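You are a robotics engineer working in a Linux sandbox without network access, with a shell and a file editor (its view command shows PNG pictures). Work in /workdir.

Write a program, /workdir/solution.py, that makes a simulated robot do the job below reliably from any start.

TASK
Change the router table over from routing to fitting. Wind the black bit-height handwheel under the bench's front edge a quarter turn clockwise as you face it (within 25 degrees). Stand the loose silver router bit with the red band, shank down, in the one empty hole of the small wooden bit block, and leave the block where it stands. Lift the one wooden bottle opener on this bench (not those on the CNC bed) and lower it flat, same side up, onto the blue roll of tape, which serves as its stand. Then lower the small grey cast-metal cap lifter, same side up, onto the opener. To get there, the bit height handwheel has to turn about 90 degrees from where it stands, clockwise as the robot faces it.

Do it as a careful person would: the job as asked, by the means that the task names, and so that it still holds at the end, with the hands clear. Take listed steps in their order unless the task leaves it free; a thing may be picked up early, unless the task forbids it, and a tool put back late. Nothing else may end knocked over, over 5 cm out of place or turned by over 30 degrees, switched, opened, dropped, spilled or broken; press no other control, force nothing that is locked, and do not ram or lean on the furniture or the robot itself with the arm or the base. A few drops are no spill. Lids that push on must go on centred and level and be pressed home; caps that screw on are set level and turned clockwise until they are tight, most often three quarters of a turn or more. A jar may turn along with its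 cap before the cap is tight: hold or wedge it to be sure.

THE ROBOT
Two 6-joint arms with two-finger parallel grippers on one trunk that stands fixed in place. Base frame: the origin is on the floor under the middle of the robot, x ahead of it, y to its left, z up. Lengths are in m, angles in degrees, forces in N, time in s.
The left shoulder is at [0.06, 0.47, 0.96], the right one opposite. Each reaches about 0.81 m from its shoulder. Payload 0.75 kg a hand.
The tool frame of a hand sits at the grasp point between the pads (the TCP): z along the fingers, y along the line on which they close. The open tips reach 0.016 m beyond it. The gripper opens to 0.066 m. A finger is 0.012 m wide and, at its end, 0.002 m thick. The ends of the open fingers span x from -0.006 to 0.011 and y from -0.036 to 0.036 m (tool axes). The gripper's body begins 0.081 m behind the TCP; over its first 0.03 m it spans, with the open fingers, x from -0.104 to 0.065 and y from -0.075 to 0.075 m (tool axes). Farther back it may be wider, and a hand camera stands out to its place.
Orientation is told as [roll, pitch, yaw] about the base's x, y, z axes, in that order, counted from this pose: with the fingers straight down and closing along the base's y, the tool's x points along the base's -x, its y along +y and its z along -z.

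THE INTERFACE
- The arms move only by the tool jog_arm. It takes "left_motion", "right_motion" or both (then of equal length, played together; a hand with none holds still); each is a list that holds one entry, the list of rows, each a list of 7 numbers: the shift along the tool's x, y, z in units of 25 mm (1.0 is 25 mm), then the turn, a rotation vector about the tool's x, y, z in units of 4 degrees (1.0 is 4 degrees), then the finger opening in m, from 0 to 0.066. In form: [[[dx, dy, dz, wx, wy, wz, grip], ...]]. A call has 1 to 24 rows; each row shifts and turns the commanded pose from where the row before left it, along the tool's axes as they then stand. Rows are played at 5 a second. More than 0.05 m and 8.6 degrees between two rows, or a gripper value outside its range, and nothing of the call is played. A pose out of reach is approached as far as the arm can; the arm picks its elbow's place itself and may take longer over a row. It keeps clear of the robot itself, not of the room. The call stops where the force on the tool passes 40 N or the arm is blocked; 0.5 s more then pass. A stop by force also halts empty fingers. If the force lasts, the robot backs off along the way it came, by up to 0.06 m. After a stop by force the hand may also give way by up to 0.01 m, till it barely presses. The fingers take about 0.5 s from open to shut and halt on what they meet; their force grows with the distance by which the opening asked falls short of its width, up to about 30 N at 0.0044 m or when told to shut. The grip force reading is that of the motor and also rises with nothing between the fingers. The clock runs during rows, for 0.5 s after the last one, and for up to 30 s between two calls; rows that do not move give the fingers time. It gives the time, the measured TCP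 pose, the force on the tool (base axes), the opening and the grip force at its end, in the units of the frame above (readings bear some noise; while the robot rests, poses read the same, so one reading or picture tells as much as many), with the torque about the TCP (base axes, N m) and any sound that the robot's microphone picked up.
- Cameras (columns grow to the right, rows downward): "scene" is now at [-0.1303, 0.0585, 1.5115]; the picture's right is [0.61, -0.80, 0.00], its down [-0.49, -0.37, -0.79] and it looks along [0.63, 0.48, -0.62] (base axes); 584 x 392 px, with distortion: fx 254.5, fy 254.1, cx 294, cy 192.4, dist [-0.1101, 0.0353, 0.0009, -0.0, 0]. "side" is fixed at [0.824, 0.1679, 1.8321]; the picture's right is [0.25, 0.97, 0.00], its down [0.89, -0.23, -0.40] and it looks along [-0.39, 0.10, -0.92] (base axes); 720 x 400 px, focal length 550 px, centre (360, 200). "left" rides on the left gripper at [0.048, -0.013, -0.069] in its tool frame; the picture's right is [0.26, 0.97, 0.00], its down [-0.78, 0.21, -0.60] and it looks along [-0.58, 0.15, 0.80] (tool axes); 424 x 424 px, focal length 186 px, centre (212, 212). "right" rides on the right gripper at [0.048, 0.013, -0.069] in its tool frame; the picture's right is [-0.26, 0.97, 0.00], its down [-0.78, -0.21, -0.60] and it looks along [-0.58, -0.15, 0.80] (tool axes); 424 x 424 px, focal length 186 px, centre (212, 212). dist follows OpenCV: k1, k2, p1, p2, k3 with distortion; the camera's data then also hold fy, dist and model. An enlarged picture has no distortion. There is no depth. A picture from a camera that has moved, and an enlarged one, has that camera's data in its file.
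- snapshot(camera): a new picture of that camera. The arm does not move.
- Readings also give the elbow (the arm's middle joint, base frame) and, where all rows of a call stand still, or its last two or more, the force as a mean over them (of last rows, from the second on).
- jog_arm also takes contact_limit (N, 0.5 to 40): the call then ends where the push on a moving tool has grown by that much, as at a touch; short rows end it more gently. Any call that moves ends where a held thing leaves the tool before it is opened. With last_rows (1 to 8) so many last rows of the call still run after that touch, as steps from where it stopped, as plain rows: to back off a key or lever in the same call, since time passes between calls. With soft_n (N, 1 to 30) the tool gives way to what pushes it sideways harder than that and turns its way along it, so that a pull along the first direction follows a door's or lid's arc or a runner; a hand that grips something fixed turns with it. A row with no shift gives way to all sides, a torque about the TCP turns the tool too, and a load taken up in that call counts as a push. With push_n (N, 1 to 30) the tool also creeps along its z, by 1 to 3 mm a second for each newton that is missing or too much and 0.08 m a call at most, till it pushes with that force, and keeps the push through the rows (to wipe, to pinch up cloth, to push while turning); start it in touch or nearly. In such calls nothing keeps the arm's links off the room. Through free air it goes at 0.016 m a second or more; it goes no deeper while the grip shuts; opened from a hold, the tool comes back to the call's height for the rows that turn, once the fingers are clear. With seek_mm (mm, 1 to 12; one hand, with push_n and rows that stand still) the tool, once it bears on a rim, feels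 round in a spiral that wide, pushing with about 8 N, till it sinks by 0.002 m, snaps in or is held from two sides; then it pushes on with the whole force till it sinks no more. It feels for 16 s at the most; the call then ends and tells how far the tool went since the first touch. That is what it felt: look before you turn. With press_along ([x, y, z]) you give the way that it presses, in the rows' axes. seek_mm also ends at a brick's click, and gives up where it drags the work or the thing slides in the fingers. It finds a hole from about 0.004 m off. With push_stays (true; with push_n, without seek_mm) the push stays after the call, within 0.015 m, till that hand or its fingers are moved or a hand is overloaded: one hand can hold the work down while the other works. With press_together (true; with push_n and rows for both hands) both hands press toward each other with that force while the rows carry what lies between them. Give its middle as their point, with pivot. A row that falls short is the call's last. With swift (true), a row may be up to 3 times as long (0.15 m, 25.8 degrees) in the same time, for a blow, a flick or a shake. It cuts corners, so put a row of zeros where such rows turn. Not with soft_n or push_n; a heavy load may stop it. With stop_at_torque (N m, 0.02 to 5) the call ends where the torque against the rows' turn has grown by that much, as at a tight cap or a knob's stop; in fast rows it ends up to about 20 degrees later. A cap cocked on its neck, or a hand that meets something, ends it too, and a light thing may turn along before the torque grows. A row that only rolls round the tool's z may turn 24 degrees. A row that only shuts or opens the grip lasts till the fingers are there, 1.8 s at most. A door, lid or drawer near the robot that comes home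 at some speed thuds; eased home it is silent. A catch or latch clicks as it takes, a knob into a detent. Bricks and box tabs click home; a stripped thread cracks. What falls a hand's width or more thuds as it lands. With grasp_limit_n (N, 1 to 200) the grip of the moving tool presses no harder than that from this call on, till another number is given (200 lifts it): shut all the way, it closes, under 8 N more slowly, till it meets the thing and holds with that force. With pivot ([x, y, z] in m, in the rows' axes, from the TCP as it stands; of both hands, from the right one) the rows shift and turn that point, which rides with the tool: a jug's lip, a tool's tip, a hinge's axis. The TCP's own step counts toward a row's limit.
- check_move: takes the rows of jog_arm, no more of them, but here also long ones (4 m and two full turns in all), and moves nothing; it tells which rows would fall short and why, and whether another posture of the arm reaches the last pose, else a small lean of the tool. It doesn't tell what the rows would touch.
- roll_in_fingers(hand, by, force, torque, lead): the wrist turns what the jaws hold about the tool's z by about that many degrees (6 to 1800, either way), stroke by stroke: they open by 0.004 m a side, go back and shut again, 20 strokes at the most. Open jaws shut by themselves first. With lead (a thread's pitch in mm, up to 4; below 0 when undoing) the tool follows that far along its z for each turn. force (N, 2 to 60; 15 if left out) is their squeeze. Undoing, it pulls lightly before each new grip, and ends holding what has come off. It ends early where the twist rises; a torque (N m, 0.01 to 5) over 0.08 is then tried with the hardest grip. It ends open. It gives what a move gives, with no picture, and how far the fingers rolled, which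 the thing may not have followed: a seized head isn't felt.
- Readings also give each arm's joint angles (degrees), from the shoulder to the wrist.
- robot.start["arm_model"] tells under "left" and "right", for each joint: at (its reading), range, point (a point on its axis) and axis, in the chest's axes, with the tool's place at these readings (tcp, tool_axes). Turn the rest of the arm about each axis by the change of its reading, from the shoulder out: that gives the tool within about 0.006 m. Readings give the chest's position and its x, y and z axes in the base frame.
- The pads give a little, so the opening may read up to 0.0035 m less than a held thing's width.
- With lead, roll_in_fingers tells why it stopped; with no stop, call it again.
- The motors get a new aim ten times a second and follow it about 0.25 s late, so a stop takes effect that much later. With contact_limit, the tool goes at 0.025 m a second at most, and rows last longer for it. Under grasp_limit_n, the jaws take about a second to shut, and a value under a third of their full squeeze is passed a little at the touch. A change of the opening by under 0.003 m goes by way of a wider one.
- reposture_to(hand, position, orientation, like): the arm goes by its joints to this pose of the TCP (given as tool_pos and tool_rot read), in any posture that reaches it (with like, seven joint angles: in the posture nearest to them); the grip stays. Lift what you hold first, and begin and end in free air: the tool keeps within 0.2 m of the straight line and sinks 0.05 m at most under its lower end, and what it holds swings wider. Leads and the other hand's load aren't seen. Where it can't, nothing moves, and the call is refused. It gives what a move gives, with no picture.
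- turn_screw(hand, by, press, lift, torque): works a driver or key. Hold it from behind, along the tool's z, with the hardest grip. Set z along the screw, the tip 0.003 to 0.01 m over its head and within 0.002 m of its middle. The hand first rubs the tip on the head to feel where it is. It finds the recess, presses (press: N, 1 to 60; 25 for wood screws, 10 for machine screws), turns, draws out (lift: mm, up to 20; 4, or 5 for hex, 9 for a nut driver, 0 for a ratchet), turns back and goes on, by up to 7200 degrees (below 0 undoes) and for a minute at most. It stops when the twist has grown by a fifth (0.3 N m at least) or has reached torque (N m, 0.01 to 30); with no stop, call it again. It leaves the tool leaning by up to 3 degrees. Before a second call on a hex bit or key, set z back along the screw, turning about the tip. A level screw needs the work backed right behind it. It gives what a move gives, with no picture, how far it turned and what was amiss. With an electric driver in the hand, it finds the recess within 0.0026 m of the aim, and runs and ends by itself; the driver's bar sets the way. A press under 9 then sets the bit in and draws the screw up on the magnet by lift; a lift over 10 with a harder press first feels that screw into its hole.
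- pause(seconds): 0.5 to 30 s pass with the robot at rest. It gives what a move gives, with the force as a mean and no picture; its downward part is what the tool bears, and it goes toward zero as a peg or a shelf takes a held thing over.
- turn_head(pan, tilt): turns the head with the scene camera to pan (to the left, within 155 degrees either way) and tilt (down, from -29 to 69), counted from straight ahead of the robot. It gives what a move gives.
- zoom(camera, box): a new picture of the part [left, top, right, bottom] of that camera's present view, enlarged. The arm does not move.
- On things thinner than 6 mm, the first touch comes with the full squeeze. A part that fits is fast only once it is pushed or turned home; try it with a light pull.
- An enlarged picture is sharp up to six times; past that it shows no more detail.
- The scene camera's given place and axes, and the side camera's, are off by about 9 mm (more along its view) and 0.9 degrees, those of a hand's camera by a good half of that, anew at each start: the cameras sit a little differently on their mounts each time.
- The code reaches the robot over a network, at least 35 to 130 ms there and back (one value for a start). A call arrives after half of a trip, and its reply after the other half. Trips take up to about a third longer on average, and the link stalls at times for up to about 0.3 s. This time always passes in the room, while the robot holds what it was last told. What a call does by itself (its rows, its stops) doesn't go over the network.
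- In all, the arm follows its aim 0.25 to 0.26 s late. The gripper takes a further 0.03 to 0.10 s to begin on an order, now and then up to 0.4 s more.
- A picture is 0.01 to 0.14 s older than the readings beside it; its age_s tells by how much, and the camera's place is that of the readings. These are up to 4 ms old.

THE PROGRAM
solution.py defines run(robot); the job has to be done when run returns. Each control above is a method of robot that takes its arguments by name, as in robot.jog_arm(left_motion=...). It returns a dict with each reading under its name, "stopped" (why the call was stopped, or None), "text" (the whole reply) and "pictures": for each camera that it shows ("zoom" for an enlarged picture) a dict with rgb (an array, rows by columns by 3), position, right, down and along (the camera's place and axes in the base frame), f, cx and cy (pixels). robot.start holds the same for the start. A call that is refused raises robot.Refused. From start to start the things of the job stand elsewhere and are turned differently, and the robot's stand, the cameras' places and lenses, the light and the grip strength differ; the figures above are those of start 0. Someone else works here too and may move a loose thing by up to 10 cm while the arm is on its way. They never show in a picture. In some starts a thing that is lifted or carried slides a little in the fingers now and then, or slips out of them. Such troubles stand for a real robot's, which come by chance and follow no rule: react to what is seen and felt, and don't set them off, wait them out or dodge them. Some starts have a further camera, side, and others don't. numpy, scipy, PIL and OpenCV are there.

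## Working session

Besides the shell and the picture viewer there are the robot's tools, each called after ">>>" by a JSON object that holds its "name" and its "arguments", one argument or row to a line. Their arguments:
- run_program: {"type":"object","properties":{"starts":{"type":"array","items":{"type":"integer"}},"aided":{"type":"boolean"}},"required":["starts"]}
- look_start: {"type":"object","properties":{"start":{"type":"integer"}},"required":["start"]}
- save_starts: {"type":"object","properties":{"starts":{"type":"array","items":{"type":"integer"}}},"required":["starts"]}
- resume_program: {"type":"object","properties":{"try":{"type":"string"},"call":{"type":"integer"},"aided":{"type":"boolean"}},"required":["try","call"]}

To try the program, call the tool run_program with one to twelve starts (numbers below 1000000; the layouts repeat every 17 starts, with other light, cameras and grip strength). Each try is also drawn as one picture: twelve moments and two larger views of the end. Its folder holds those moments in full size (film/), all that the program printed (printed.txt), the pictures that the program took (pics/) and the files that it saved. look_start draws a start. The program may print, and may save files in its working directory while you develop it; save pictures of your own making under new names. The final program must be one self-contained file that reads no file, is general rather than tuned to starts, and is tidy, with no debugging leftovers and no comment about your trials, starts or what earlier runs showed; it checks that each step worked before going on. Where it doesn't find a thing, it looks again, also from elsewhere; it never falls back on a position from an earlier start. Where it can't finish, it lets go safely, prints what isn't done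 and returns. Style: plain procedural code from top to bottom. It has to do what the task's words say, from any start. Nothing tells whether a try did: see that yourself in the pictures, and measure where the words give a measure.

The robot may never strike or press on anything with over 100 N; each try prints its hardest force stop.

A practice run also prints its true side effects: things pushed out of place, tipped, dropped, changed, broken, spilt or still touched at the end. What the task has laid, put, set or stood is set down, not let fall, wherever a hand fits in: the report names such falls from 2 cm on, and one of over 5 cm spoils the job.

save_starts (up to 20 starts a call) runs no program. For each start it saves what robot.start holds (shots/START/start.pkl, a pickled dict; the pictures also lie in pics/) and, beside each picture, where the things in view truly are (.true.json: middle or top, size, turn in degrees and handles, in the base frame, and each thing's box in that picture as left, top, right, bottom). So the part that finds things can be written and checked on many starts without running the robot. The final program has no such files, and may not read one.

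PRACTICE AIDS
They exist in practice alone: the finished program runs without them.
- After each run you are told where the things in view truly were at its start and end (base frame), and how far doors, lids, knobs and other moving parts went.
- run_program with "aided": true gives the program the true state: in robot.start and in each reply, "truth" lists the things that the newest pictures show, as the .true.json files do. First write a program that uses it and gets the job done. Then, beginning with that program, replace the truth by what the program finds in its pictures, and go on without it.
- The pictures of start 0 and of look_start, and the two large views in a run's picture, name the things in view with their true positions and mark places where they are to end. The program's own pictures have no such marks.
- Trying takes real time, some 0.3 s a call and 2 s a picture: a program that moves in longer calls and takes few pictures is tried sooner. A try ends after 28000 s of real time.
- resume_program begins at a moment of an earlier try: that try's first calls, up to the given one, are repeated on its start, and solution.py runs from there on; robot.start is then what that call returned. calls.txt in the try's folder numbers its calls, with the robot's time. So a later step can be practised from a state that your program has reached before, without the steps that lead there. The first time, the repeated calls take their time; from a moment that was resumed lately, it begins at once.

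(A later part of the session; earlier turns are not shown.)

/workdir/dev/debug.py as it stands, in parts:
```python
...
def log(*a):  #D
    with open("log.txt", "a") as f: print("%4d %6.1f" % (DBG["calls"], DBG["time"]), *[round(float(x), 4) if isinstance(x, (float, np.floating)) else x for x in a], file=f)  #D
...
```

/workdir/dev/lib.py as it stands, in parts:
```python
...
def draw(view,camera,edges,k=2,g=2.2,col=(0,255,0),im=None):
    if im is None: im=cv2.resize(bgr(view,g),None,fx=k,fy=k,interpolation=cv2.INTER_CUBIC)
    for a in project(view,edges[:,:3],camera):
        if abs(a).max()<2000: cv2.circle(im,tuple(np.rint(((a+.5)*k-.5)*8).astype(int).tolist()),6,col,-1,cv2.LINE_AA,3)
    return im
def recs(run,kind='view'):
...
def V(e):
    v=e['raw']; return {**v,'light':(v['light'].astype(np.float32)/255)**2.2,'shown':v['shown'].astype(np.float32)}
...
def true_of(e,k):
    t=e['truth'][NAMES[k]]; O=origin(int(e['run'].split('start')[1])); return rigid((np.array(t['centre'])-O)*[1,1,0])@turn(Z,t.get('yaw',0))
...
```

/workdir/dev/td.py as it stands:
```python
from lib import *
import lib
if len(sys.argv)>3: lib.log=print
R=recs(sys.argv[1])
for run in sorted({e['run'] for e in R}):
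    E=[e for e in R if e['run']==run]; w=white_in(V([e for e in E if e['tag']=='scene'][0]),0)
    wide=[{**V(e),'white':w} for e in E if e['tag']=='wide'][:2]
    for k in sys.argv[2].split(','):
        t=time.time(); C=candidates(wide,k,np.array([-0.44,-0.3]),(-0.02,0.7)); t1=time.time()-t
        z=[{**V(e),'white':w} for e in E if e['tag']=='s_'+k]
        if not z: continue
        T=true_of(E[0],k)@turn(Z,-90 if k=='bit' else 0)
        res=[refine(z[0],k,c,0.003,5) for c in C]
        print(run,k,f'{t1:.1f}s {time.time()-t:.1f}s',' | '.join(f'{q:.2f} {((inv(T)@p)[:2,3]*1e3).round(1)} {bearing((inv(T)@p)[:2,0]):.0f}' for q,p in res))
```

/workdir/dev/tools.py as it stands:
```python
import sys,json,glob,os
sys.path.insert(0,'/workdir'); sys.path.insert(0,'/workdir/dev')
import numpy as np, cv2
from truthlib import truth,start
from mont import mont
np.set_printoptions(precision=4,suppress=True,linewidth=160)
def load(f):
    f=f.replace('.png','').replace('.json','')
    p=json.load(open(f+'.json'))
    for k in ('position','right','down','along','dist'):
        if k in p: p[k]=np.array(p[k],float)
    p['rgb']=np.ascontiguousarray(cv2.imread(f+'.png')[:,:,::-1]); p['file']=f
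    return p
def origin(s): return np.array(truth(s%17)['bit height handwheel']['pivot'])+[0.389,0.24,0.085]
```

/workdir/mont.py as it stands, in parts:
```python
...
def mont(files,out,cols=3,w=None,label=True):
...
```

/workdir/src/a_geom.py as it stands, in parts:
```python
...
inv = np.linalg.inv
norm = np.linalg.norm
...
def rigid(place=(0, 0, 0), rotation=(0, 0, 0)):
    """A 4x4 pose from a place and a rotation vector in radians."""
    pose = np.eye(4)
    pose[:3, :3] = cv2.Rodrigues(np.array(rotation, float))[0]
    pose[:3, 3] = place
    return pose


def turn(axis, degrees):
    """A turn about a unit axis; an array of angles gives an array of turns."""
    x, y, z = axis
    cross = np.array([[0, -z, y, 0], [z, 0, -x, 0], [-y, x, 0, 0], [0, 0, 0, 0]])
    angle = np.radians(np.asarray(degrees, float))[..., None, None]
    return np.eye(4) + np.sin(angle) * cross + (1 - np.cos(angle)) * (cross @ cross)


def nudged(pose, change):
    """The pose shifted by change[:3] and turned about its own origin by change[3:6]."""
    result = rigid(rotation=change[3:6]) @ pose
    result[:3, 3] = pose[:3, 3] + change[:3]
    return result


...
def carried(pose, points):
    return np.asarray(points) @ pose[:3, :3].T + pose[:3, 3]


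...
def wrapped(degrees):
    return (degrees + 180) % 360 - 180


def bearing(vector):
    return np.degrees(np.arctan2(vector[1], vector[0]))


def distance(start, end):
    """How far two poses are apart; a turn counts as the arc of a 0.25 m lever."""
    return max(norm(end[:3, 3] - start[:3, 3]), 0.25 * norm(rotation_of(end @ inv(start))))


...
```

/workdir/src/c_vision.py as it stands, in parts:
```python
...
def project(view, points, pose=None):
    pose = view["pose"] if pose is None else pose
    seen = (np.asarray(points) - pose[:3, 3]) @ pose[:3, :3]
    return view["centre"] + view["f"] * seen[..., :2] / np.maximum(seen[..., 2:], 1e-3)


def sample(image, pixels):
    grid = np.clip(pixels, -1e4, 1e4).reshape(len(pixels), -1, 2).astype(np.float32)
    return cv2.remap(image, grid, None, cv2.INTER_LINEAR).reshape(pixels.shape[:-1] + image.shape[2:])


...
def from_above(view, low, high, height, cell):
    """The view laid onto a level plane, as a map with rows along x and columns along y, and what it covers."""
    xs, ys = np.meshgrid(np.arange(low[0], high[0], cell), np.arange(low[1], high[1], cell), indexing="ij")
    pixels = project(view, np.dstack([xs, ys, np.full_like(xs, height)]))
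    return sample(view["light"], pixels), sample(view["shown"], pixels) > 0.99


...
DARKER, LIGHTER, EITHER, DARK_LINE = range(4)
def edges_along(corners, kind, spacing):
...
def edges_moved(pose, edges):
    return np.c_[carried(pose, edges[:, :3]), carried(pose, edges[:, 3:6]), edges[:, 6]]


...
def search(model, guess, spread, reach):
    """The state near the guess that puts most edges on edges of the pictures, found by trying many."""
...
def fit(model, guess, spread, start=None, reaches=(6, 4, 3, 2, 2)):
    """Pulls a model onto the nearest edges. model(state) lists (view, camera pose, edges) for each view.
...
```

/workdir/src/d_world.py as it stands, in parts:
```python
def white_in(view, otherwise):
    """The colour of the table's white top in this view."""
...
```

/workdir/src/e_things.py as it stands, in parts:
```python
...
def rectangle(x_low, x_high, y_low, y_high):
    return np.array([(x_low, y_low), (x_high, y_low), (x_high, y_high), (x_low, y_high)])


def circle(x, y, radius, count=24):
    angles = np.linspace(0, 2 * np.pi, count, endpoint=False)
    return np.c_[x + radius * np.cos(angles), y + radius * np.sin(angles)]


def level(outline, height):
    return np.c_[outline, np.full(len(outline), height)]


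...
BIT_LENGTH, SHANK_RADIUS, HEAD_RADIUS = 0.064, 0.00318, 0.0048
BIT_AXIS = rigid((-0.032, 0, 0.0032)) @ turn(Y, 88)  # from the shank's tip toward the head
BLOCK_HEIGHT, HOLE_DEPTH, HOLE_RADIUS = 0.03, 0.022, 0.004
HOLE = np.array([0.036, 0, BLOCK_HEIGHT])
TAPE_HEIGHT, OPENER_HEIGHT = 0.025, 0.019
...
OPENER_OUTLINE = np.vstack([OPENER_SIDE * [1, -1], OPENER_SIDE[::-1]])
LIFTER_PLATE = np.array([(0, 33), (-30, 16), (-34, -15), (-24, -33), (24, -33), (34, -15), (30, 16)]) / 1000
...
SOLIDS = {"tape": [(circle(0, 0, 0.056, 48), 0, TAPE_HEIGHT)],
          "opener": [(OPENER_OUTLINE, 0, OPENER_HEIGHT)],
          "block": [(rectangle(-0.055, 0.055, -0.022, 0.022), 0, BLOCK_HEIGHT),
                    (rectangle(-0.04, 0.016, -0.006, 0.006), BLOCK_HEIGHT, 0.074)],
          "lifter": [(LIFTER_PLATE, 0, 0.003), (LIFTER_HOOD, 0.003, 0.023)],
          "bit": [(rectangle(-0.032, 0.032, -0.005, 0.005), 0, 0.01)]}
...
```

View /workdir/v/a.png

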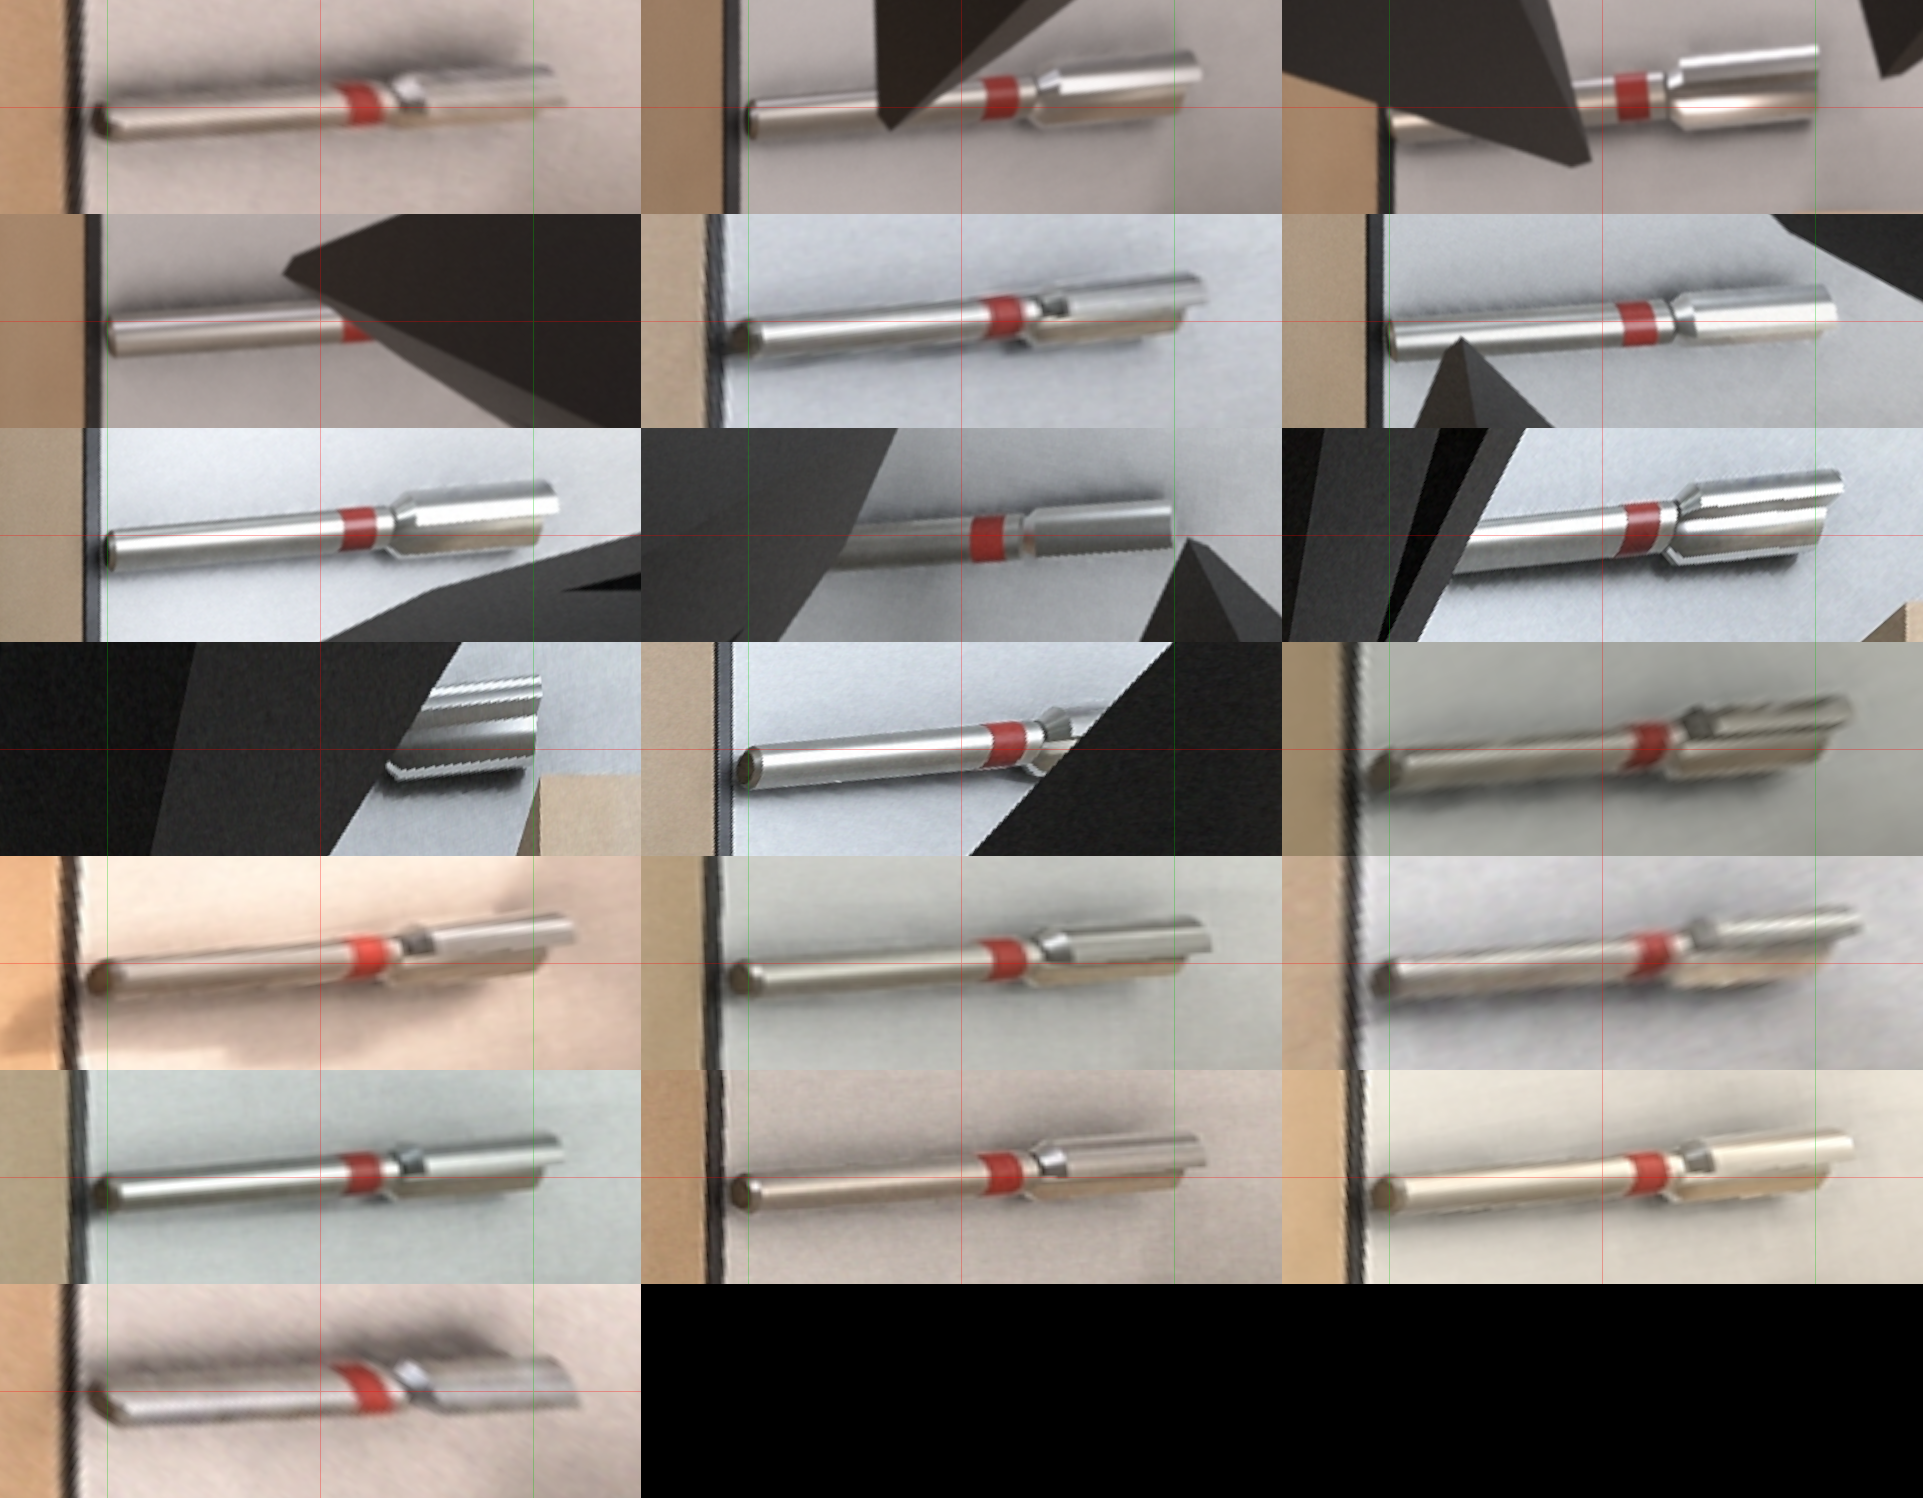

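```bash
cd /workdir; cat > src/f_find.py <<'E'


# ---------------------------------------------------------------- finding the things

BAND_LOW, BAND_HIGH = 0.035, 0.04
BAND = carried(BIT_AXIS, Z * (BAND_LOW + BAND_HIGH) / 2)
# Lightness, red over green and green over blue, as logarithms against the white top: mean and scatter.
COLOURS = {"tape": ((-1.4, -0.6, -1.05), (1.2, 0.35, 0.4)), "opener": ((-0.1, 0.2, 0.25), (0.55, 0.12, 0.13)),
           "block": ((-0.25, 0.24, 0.32), (0.6, 0.12, 0.13)), "lifter": ((-2.3, 0.09, 0.08), (1.1, 0.2, 0.2))}
# Where that colour shows, and the height at which the thing's outline is first picked out.
PATCHES = {"tape": (np.vstack([circle(0, 0, 0.054), circle(0, 0, 0.044)[::-1]]), TAPE_HEIGHT),
           "opener": (OPENER_OUTLINE * [0.93, 0.8], 0.01), "lifter": (LIFTER_PLATE * 0.85, 0.002),
           "block": (rectangle(-0.05, 0.05, -0.018, 0.018), BLOCK_HEIGHT)}
FREE = np.diag([1, 1, 1, 0, 0, 0]), np.diag([0, 0, 0, 1, 1, 1])
FLAT = FREE[0][:, [0, 1, 5]], FREE[1][:, [0, 1, 5]]


def colour_features(light, white):
    logs = np.log(light / white + 0.01)
    return np.stack([logs.mean(-1), logs[..., 0] - logs[..., 1], logs[..., 1] - logs[..., 2]], -1).astype(np.float32)


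def likeness(name, light, white):
    mean, scatter = COLOURS[name]
    return np.exp(-0.5 * (((colour_features(light, white) - mean) / scatter) ** 2).sum(-1)).astype(np.float32)


def redness(light, white):
    return np.clip(colour_features(light, white) @ np.float32([0, 2.5, -2.5]) - 0.5, 0, 1)


def ring_edges(outline, height, kind, spacing):
    return edges_along(level([*outline, outline[0]], height), kind, spacing)


def prism_edges(outline, foot, top, eye, spacing, rounding=0):
    """The edges of an upright prism as they show from the eye."""
    ring = ring_edges(outline, top, EITHER, spacing)
    outward, sight = np.cross(ring[:, 3:6] - ring[:, :3], Z) / 1e-4, eye - ring[:, :3]
    slant = np.arctan2((sight * outward).sum(1), sight[:, 2])[:, None]
    drop = rounding * (1 - abs(np.sin(slant)))
    shift = np.where(slant > 0, foot - top + drop, -drop) * Z - rounding * (1 - np.cos(slant)) * outward
    outer = ring + np.c_[shift, shift, np.zeros(len(ring))]
    return outer if rounding else np.vstack([outer, ring[slant[:, 0] > 0]])


def rod_edges(radius, low, high, eye, spacing):
    """The two sides of a rod along z as they show from the eye."""
    side = radius * np.cross(Z, eye) / norm(eye[:2])
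    return np.vstack([edges_along([way * side + low * Z, way * side + high * Z], EITHER, spacing) for way in (1, -1)])


def rim_edges(radius, height, toward, spacing):
    """The third of a circle about z that faces a given way."""
    corners = turn(Z, bearing(toward) + np.linspace(-60, 60, 7)) @ (radius, 0, height, 1)
    return edges_along(corners[:, :3], EITHER, spacing)


def edges_of(name, eye, spacing):
    """The edges of a thing, in its own frame, as they show from the eye."""
    parts = [prism_edges(*SOLIDS[name][0], eye, spacing, {"opener": 0.005, "lifter": 0.0005}.get(name, 0))]
    if name == "tape":
        parts.append(ring_edges(circle(0, 0, 0.041, 48), TAPE_HEIGHT, EITHER, spacing))
    if name == "opener":
        parts.append(ring_edges(circle(-0.118, 0, 0.007), OPENER_HEIGHT, EITHER, spacing))
    if name == "block":
        parts.append(ring_edges(circle(*HOLE[:2], HOLE_RADIUS), BLOCK_HEIGHT, DARKER, spacing))
    if name == "lifter":
        parts.append(prism_edges(*SOLIDS[name][1], eye, spacing))
        parts += [ring_edges(circle(x, -0.021, 0.0025, 8), 0.003, EITHER, spacing) for x in (-0.02, 0.02)]
    return np.vstack(parts)


def streakiness(view, axis):
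    """How well the picture along this axis is explained by streaks that run the length of a shiny shank."""
    eye = carried(inv(axis), view["pose"][:3, 3])
    strip = (np.linspace(-0.0042, 0.0042, 22)[:, None] * np.cross(Z, eye) / norm(eye[:2])
             + np.linspace(0.005, BAND_LOW - 0.003, 28)[:, None, None] * Z)
    pixels = project(view, carried(axis, strip))
    shown = sample(view["shown"], pixels).min(1) > 0.99
    if shown.sum() < 9:
        return 0
    logs = np.log(sample(view["light"], pixels[shown]).mean(2) + 0.02)
    slopes = gaussian_filter1d(gaussian_filter1d(logs, 1, axis=1, order=1), 0.7, axis=0)
    return (slopes.mean(0) ** 2).mean() / ((slopes ** 2).mean() + 2e-4)


def refine_bit(view, guess, shift, degrees):
    """The lying bit's pose near the guess, from its red band and the streaks on its shank, and a score up to 1."""
    cell, band = 0.0004, carried(guess, BAND)
    low = band[:2] - 3 * shift - 0.005
    light, covered = from_above(view, low, 2 * band[:2] - low, band[2], cell)
    red = redness(cv2.GaussianBlur(light, (0, 0), 0.7), view["white"]) * covered
    count, _, stats, middles = cv2.connectedComponentsWithStats(np.uint8(red > 0.5))
    largest = 1 + np.argmax(stats[1:, cv2.CC_STAT_AREA]) if count > 1 else 0
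    if not 1.5e-5 < stats[largest, cv2.CC_STAT_AREA] * cell ** 2 < 1e-4:
        return 0, guess
    spot = np.r_[low + cell * middles[largest, ::-1], band[2]]
    sight = view["pose"][:3, 3] - spot

    def pose_at(yaw):
        along, across, up = carried(turn(Z, -yaw), sight)
        bulge = np.pi / 4 * SHANK_RADIUS * along / np.hypot(across, up)
        return rigid(spot) @ turn(Z, yaw) @ rigid(bulge * X - BAND)
    yaws = bearing(guess[:2, 0]) + np.arange(-3 * degrees, 3 * degrees, 0.5)
    scores = [streakiness(view, pose_at(yaw) @ BIT_AXIS) for yaw in yaws]
    log("  refine bit", max(scores), stats[largest, cv2.CC_STAT_AREA] * cell ** 2 * 1e6, (pose_at(yaws[np.argmax(scores)]) - guess)[:2, 3] * 1e3, yaws[np.argmax(scores)], max([0] + [s for s, y in zip(scores, yaws) if abs(wrapped(y - yaws[np.argmax(scores)])) > 20]))  #D
    return max(scores), pose_at(yaws[np.argmax(scores)])


def refine(view, name, guess, shift, degrees, freedom=FLAT):
    """The thing's pose near the guess, and a score up to 1 for how well its edges and colour are seen there."""
    if name == "bit":
        return refine_bit(view, guess, shift, degrees)
    eye = carried(inv(guess), view["pose"][:3, 3])
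    pixel = norm(eye) / view["f"]
    edges = edges_of(name, eye, 5 * pixel)
    spread = freedom[0] * shift + freedom[1] * np.radians(degrees)

    def model(change):
        return [(view, view["pose"], edges_moved(nudged(guess, change), edges))]
    start = search(model, np.zeros(6), spread, int(np.clip(3 * shift / pixel, 8, 80)))
    change, quality, _ = fit(model, np.zeros(6), spread, start, (4, 3, 2, 2))
    pose = nudged(guess, change)
    pixels = project(view, carried(pose, ring_edges(*PATCHES[name], EITHER, 2 * pixel)[:, None, :3]))
    shown = sample(view["shown"], pixels)
    colour = (likeness(name, sample(view["light"], pixels), view["white"]) * shown).sum() / (shown.sum() + 0.1)
    log("  refine", name, round(quality, 2), round(float(colour), 2), change[:3] * 1e3, np.degrees(change[3:]))  #D
    return quality * min(1, colour / 0.3), pose


def hole_darkness(view, block):
    """How much darker the place of the empty hole is than the wood round it, from 0 to 1."""
    inside, around = (np.median(sample(view["light"], project(view, carried(block, ring))[:, None]))
                      for ring in HOLE + np.array([level(circle(0, 0, radius), 0) for radius in (0.002, 0.009)]))
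    return max(0, 1 - inside / (around + 1e-3))


def mosaic(views, low, high, height, cell):
    light, covered = from_above(views[0], low, high, height, cell)
    for view in views[1:]:
        more, also = from_above(view, low, high, height, cell)
        light[also], covered = more[also], covered | also
    return cv2.GaussianBlur(light, (0, 0), 0.7), covered


def red_spots(views, low, high):
    """Poses of the bit that put its band on the small red spots in the views, best first."""
    cell = 0.001
    light, covered = mosaic(views, low, high, BAND[2], cell)
    red = redness(light, views[0]["white"]) * covered
    scores, poses = cv2.blur(red, (5, 5)) - 3 * cv2.blur(red, (25, 25)), []
    while scores.max() > 0.15 and len(poses) < 3:
        row, column = np.unravel_index(scores.argmax(), scores.shape)
        poses.append(rigid((*(low + cell * np.array([row, column]) - BAND[:2]), 0)))
        log("  candidate bit", scores.max(), poses[-1][:2, 3])  #D
        cv2.circle(scores, (int(column), int(row)), 20, 0, -1)
    return poses


def candidates(views, name, low, high, ground=0):
    """Poses at which the thing's outline and colour are most alike to the views, best first."""
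    if name == "bit":
        return red_spots(views, low, high)
    cell, outline, (patch, height) = 0.0025, SOLIDS[name][0][0], PATCHES[name]
    light, covered = mosaic(views, low, high, ground + height, cell)
    features = colour_features(light + 0.03, views[0]["white"]) * np.float32([1, 2.5, 2.5])
    slopes = cv2.Sobel(features, -1, 0, 1) + 1j * cv2.Sobel(features, -1, 1, 0)
    ridges = (slopes ** 2).sum(2) / ((abs(slopes) ** 2).sum(2) + 0.8) * cv2.erode(np.float32(covered), np.ones((7, 7)))
    ridges = cv2.GaussianBlur(np.dstack([ridges.real, ridges.imag]).astype(np.float32), (0, 0), 0.7)
    alike = likeness(name, light, views[0]["white"]) * covered
    radius = int(norm(outline, axis=1).max() / cell) + 2
    ridges, alike = (cv2.copyMakeBorder(image, *[radius] * 4, cv2.BORDER_CONSTANT) for image in (ridges, alike))
    found = []
    for yaw in np.linspace(0, 360, {"tape": 1, "lifter": 30}.get(name, 72), endpoint=False):
        edges = edges_moved(turn(Z, yaw), ring_edges(outline, 0, EITHER, cell))
        normals = -((edges[:, 3:5] - edges[:, :2]) @ [1e4, 1e4j]) ** 2 / len(edges)
        pattern = np.zeros((2 * radius + 1, 2 * radius + 1, 2), np.float32)
        np.add.at(pattern, tuple(np.rint(edges[:, :2] / cell + radius).astype(int).T), np.c_[normals.real, normals.imag])
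        corners = np.rint(carried(turn(Z, yaw), level(patch, 0))[:, 1::-1] / cell + radius).astype(np.int32)
        area = cv2.fillPoly(np.zeros(pattern.shape[:2], np.float32), [corners], 1)
        scores = (cv2.matchTemplate(ridges, pattern, cv2.TM_CCORR)
                  * np.minimum(cv2.matchTemplate(alike, area / area.sum(), cv2.TM_CCORR) / 0.5, 1))
        place = low + cell * np.array(np.unravel_index(scores.argmax(), scores.shape))
        found.append((scores.max(), rigid((*place, ground)) @ turn(Z, yaw)))
    found.sort(key=lambda each: -each[0])
    poses = []
    for score, pose in found:
        if score > max(0.1, 0.7 * found[0][0]) and all(distance(pose, other) > 0.1 for other in poses):
            poses.append(pose)
            log("  candidate", name, round(float(score), 3), pose[:2, 3], round(bearing(pose[:2, 0])))  #D
    return poses[:7]
E
sed -i 's/res=\[refine(z\[0\],k,c,0.003,5) for c in C\]/res=[refine(z[0],k,c,0.003,60 if k=="bit" else 5) for c in C]\n        if k=="block": res=[(q*hole_darkness(z[0],p),p) for q,p in res]/' dev/td.py
python3 dev/td.py '01[45]*' bit v; python3 dev/td.py '01[45]*' block,opener,lifter | sort -k2,2 -s | cut -c1-130
```

```text
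  candidate bit 0.75101864 [-0.3025  0.063 ]
  refine bit 0.97857356 37.44 [-2.1089 -0.3801] 4.5 0.54885364
014_start13 bit 0.2s 0.5s 0.98 [-1.6 -0.4] 4
  candidate bit 0.73735106 [-0.3025  0.063 ]
  refine bit 0.9760535 36.480000000000004 [-2.0555 -0.4515] 4.5 0.4304643
014_start6 bit 0.1s 0.6s 0.98 [-1.5 -0.5] 4
  candidate bit 0.7762301 [-0.3015  0.063 ]
  refine bit 0.95862514 36.96 [-3.0755 -0.6649] 4.5 0.5877253
015_start0 bit 0.1s 0.5s 0.96 [-1.6  0.3] 4
  candidate bit 0.8044961 [-0.3015  0.063 ]
  candidate bit 0.19140615 [-0.2165 -0.031 ]
  refine bit 0.951064 38.56 [-3.0839 -0.2921] 4.5 0.42989942
015_start1 bit 0.1s 0.6s 0.95 [-1.6 -0.3] 4 | 0.00 [ 86.5 -94. ] 0
  candidate bit 0.77055895 [-0.3015  0.063 ]
  refine bit 0.9815527 36.32 [-3.1493 -0.4548] 4.5 0.60978043
015_start10 bit 0.1s 0.5s 0.98 [-1.6 -0.5] 4
  candidate bit 0.7603678 [-0.3015  0.064 ]
  candidate bit 0.19461371 [-0.1465  0.598 ]
  refine bit 0.9531602 37.120000000000005 [-2.7131 -1.0395] 4.5 0.6075738
015_start11 bit 0.1s 0.7s 0.95 [-1.2  1. ] 4 | 0.00 [156.5 536. ] 0
  candidate bit 0.76280606 [-0.3025  0.063 ]
  refine bit 0.9864211 35.519999999999996 [-1.8851 -0.4963] 4.5 0.6430951
015_start16 bit 0.2s 0.6s 0.99 [-1.4 -0.5] 4
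  candidate bit 0.7932772 [-0.3025  0.063 ]
  candidate bit 0.15180081 [-0.2255 -0.039 ]
  refine bit 0.977706 36.64 [-2.2757 -0.5813] 5.0 0.4534398
015_start5 bit 0.1s 0.5s 0.98 [-1.8 -0.6] 5 | 0.00 [  77.5 -102. ] 0
  candidate bit 0.7213991 [-0.3015  0.063 ]
  candidate bit 0.16544813 [-0.1465  0.475 ]
  refine bit 0.97231585 33.92 [-2.9021 -0.6397] 5.0 0.52204007
015_start8 bit 0.1s 0.5s 0.97 [-1.4  0.4] 5 | 0.00 [156.5 413. ] 0
  candidate bit 0.71988 [-0.3015  0.062 ]
  candidate bit 0.25557432 [-0.1475  0.344 ]
  candidate bit 0.21909162 [-0.1575  0.173 ]
  refine bit 0.9785368 45.92 [-2.7019  0.6859] 4.5 0.5798161
015_start9 bit 0.1s 0.5s 0.98 [-1.2  0.7] 4 | 0.00 [155.5 282. ] 0 | 0.00 [145.5 111. ] 0
014_start13 block 1.0s 1.1s 0.91 [-0.1 -0.4] 0 | 0.61 [-0.1 -0.4] 180
014_start6 block 0.8s 0.9s 0.67 [-0.1 -0.5] -180 | 0.95 [-0.1 -0.5] -0
015_start0 block 0.8s 0.9s 0.90 [ 0.3 -0.3] -0 | 0.63 [ 0.3 -0.3] -180
015_start1 block 0.9s 1.0s 0.65 [-0.1 -0.6] 180 | 0.94 [-0.1 -0.6] 0
015_start10 block 0.9s 1.1s 0.61 [-0.1 -0.5] -180 | 0.92 [-0.2 -0.5] 0
015_start16 block 0.9s 1.0s 0.68 [-0.1 -0.4] 180 | 0.93 [-0.2 -0.4] -0
015_start5 block 0.9s 1.1s 0.90 [-0.1 -0.4] -0 | 0.58 [-0.1 -0.4] 180
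015_start8 block 0.8s 0.9s 0.66 [ 0.1 -0.3] -180 | 0.95 [ 0.1 -0.3] 0
014_start13 lifter 0.3s 0.6s 0.59 [ 0.2 -0.4] -1 | 0.29 [ 3.9 -6. ] -113 | 0.28 [ -43.9 -135.1] -57 | 0.30 [ -44.5 -135.3] -134 | 
014_start6 lifter 0.3s 0.7s 0.66 [-0.3 -0.7] 0 | 0.28 [-4.6 -8.4] 135 | 0.25 [-5.9 -3.1] 61 | 0.32 [-6.3 -6.2] -156 | 0.35 [-6.8 -
015_start0 lifter 0.7s 1.0s 0.76 [ 0.2 -1. ] -0 | 0.34 [-0.9 -2.1] 98 | 0.36 [ 0.7 -2.3] -97 | 0.32 [ 1.3 -9.5] -166 | 0.34 [-0.1 
015_start1 lifter 0.3s 0.6s 0.60 [-0.4 -1.2] 0 | 0.39 [ -3.6 -10.6] 157 | 0.38 [-3.5 -6.1] 115 | 0.31 [  3.8 -11.3] -118 | 0.35 [ 
015_start10 lifter 0.3s 0.8s 0.60 [-0.6  0. ] -1 | 0.26 [ 3.9 -5.9] -113 | 0.19 [ 4.8 -7.1] -137 | 0.44 [0.8 0.8] 5 | 0.28 [ 5.1 -
015_start16 lifter 0.3s 0.6s 0.66 [-0.2 -0.2] 0 | 0.29 [ 0.7 -4.5] -149 | 0.30 [ 5.1 -6.4] -113 | 0.31 [ 1.1 -1.6] 99 | 0.26 [ 3.2
015_start5 lifter 0.3s 0.6s 0.64 [-0.1  0. ] 0 | 0.35 [ 1.2 -4.3] -150 | 0.32 [ 3.3 -6.5] -119 | 0.30 [ -2.3 -10.6] -178 | 0.30 [-
015_start8 lifter 0.3s 0.7s 0.55 [-0.3 -0.3] 0 | 0.43 [  0.3 -16.5] -179 | 0.30 [ -6.1 -11.1] 112 | 0.29 [  2.9 -10.8] -157 | 0.25
014_start13 opener 1.2s 1.2s 0.78 [-0.1  0.5] -0
014_start6 opener 1.2s 1.3s 0.81 [ 0.2 -0.3] -0
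015_start0 opener 1.7s 1.8s 0.81 [ 0.4 -0.2] -0
015_start1 opener 1.6s 1.9s 0.11 [-216.   125.7] -13 | 0.79 [ 0.1 -0.2] -0 | 0.25 [-216.8  229.6] 6 | 0.18 [-215.7  119.5] -171 | 
015_start10 opener 1.5s 1.5s 0.83 [-0.5  0.1] -0
015_start16 opener 1.3s 1.3s 0.77 [ 0.5 -0.2] -0
015_start5 opener 1.2s 1.3s 0.79 [ 0.3 -0.3] -0
015_start8 opener 1.2s 1.2s 0.81 [0.  0.3] 0
```

```bash
cd /workdir; python3 - <<'E'
s=open('src/f_find.py').read()
s=s.replace("BAND_LOW, BAND_HIGH = 0.035, 0.04","BAND_LOW, BAND_HIGH = 0.0335, 0.0385")
s=s.replace("    return max(0, 1 - inside / (around + 1e-3))","    return np.clip(np.log((around + 0.01) / (inside + 0.01)) / 2, 0, 1)")
s=s.replace('''    mean, scatter = COLOURS[name]
    return np.exp(-0.5 * (((colour_features(light, white) - mean) / scatter) ** 2).sum(-1)).astype(np.float32)''','''    """How much each pixel looks like the thing, from 0 to 1. Pale wood may be burnt out by the sun."""
    mean, scatter = COLOURS[name]
    alike = np.exp(-0.5 * (((colour_features(light, white) - mean) / scatter) ** 2).sum(-1))
    return np.maximum(alike, 0.4 * (light[..., 0] > 0.95) * (name in ("opener", "block"))).astype(np.float32)''')
open('src/f_find.py','w').write(s)
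E
cat > dev/tl.py <<'E'
from lib import *
k=sys.argv[2]
R=recs(sys.argv[1]); ims=[]
for e in R:
    if e['tag']=='scene' or e['tag'].startswith('hw'): w=white_in(V(e),np.full(3,.6))
    if e['tag'][2:]==k and e['tag'][1]=='_':
        v={**V(e),'white':w}; T=true_of(e,k); q,p=refine(v,k,T,0.002,2)
        eye=carried(inv(p),v['pose'][:3,3]); pix=norm(eye)/v['f']; kk=pix/(float(sys.argv[3])/400)
        im=draw(v,v['pose'],edges_moved(p,edges_of(k,eye,float(sys.argv[3])/40)),k=kk,g=3)
        c=(project(v,carried(p,Z*0.008))*kk); im=cv2.getRectSubPix(im,(400,400),tuple(c))
        cv2.putText(im,f"{q:.2f} {((inv(T)@p)[:2,3]*1e3).round(1)} {bearing((inv(T)@p)[:2,0]):.1f}",(4,16),0,.55,(0,0,255),2); ims.append(im)
mont(ims,'v/a.png',5)
E
python3 dev/tl.py '01[45]*' lifter 0.09
```

```text
(no output)
```

View /workdir/v/a.png

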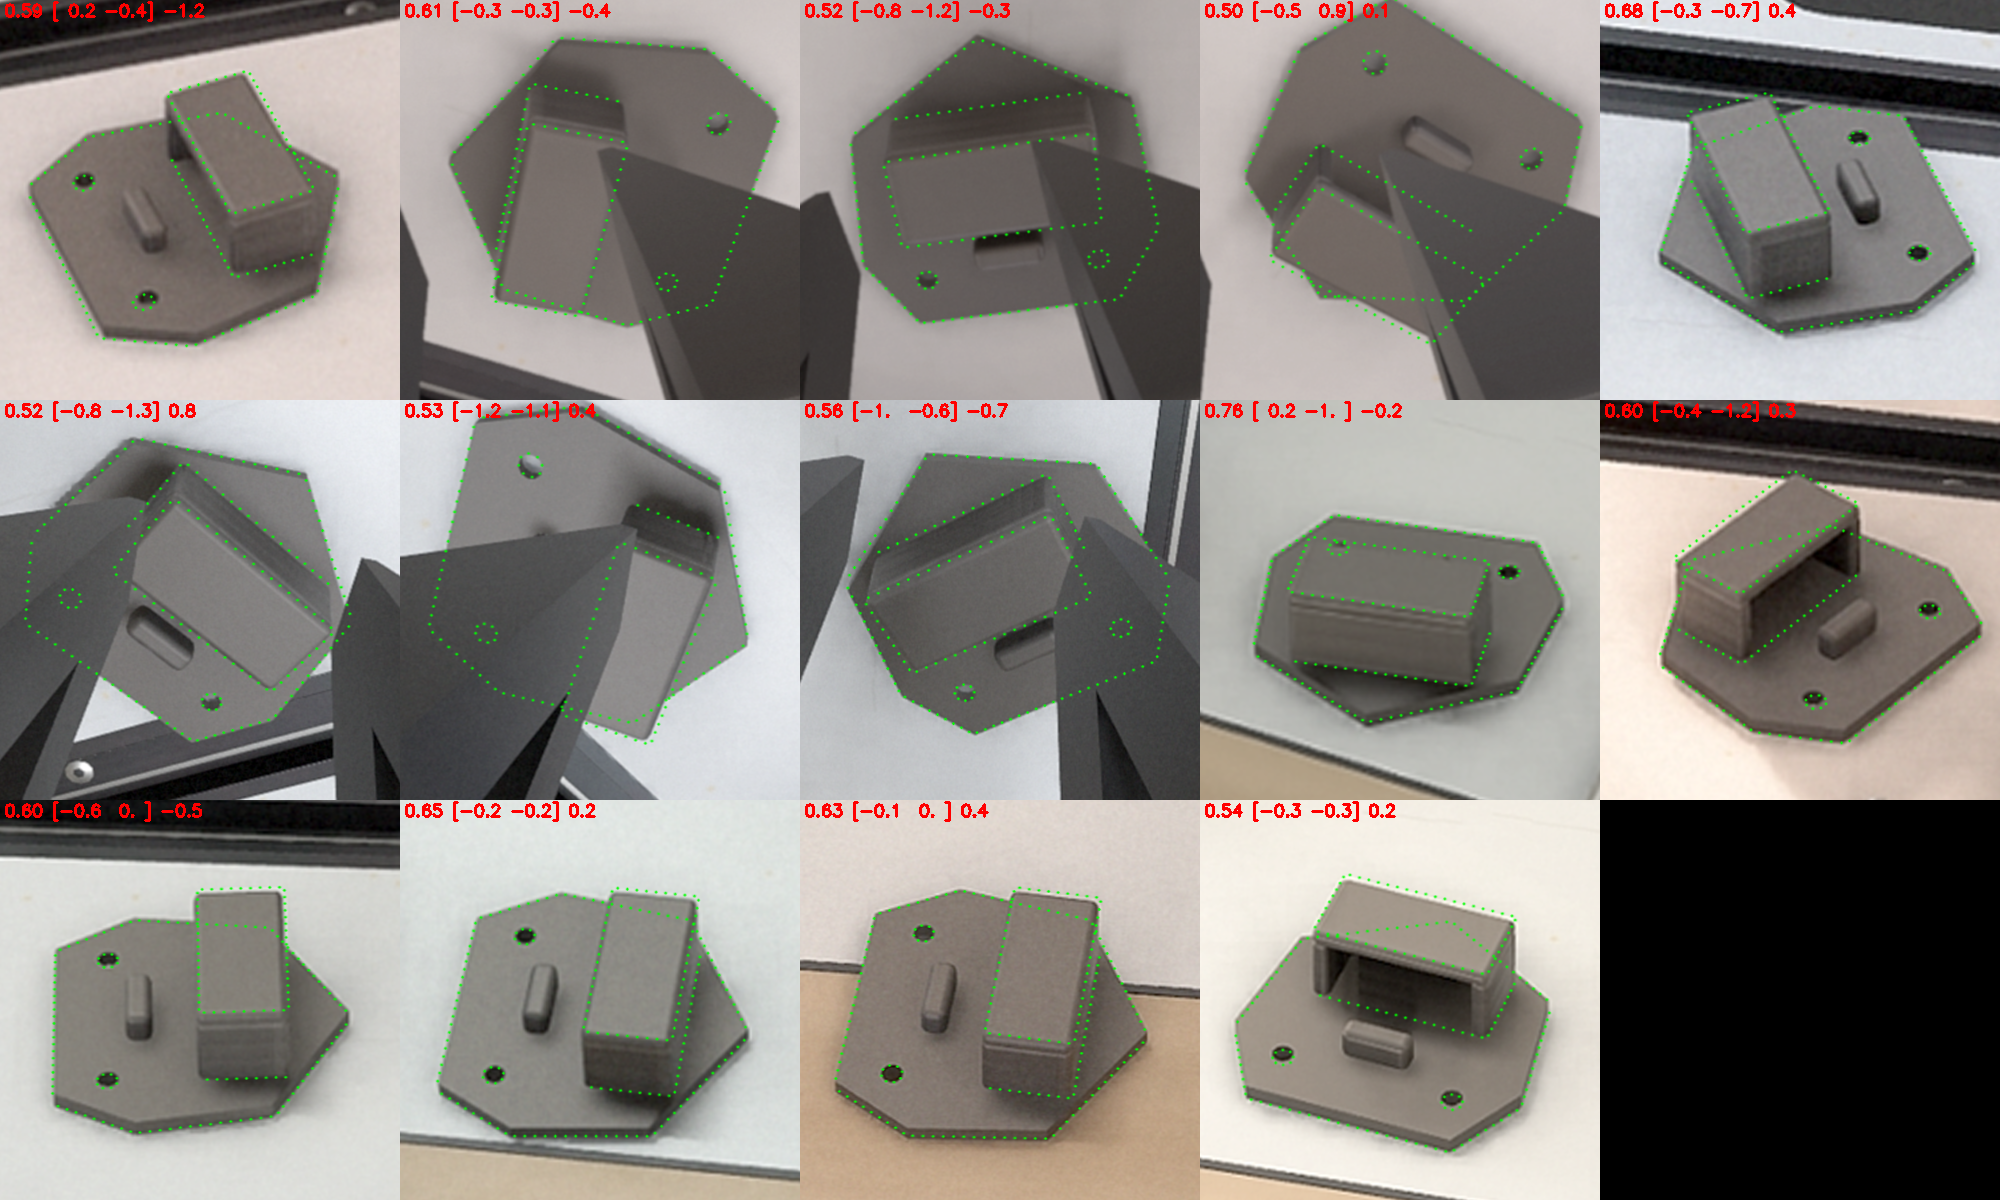

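```bash
cd /workdir; python3 - <<'E'
s=open('src/f_find.py').read()
s=s.replace('''        parts.append(prism_edges(*SOLIDS[name][1], eye, spacing))
        parts += [ring_edges(circle(x, -0.021, 0.0025, 8), 0.003, EITHER, spacing) for x in (-0.02, 0.02)]
''','''        hood, foot, top = SOLIDS[name][1]
        plate = np.vstack(parts + [ring_edges(circle(x, -0.021, 0.0025, 8), foot, EITHER, spacing) for x in (-0.02, 0.02)])
        rays = plate[:, :3] + np.linspace(0, top - foot, 6)[:, None, None] * (eye - plate[:, :3]) / eye[2]
        hidden = ((rays[..., :2] > hood[0]) & (rays[..., :2] < hood[2])).all(2).any(0)
        parts = [plate[~hidden], ring_edges(hood, top, EITHER, spacing)]
''')
open('src/f_find.py','w').write(s)
E
cat > dev/t.py <<'E'
from lib import *
import lib
R=recs('01[45]*'); D=[]
for e in R:
    if e['tag'][1:]=='_lifter': D.append((V(e),true_of(e,'lifter')))
p0=np.array([33,30,16,34,-15,24,-33,20,0.3,19,22,3.])
def setp(p):
    a=p/1000; pl=np.array([(0,a[0]),(-a[1],a[2]),(-a[3],a[4]),(-a[5],a[6]),(a[5],a[6]),(a[3],a[4]),(a[1],a[2])])
    SOLIDS['lifter']=[(pl,0,a[11]),(rectangle(-a[7],a[7],a[8],a[9]),a[11],a[10])]
def Q(p):
    setp(p); qs=[]
    for v,T in D:
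        eye=carried(inv(T),v['pose'][:3,3]); ed=edges_of('lifter',eye,5*norm(eye)/v['f'])
        qs.append(fit(lambda c:[(v,v['pose'],edges_moved(nudged(T,c),ed))],np.zeros(6),FLAT[0]*.002+FLAT[1]*.03,None,(7,4,2,2))[1])
    return np.array(qs)
best=Q(p0).mean(); print(best)
for st in (0.5,0.25):
  for i in range(len(p0)):
    for sg in (1,-1):
        while True:
            p=p0.copy(); p[i]+=sg*st; q=Q(p).mean()
            if q>best+0.002: best,p0=q,p
            else: break
print(p0,best,Q(p0))
E
time python3 dev/t.py
```

```text
0.7153700953649835
[ 33.5   30.    15.75  34.25 -14.75  24.5  -33.    20.25   0.8   18.5   22.     3.5 ] 0.8597645071326874 [0.9658 0.6149 0.9829 0.9091 0.912  0.8953 0.7113 0.884  0.9182 0.964  0.773  0.8175 0.7544 0.9343]
real	0m15.852s
user	0m14.014s
sys	0m0.334s
```

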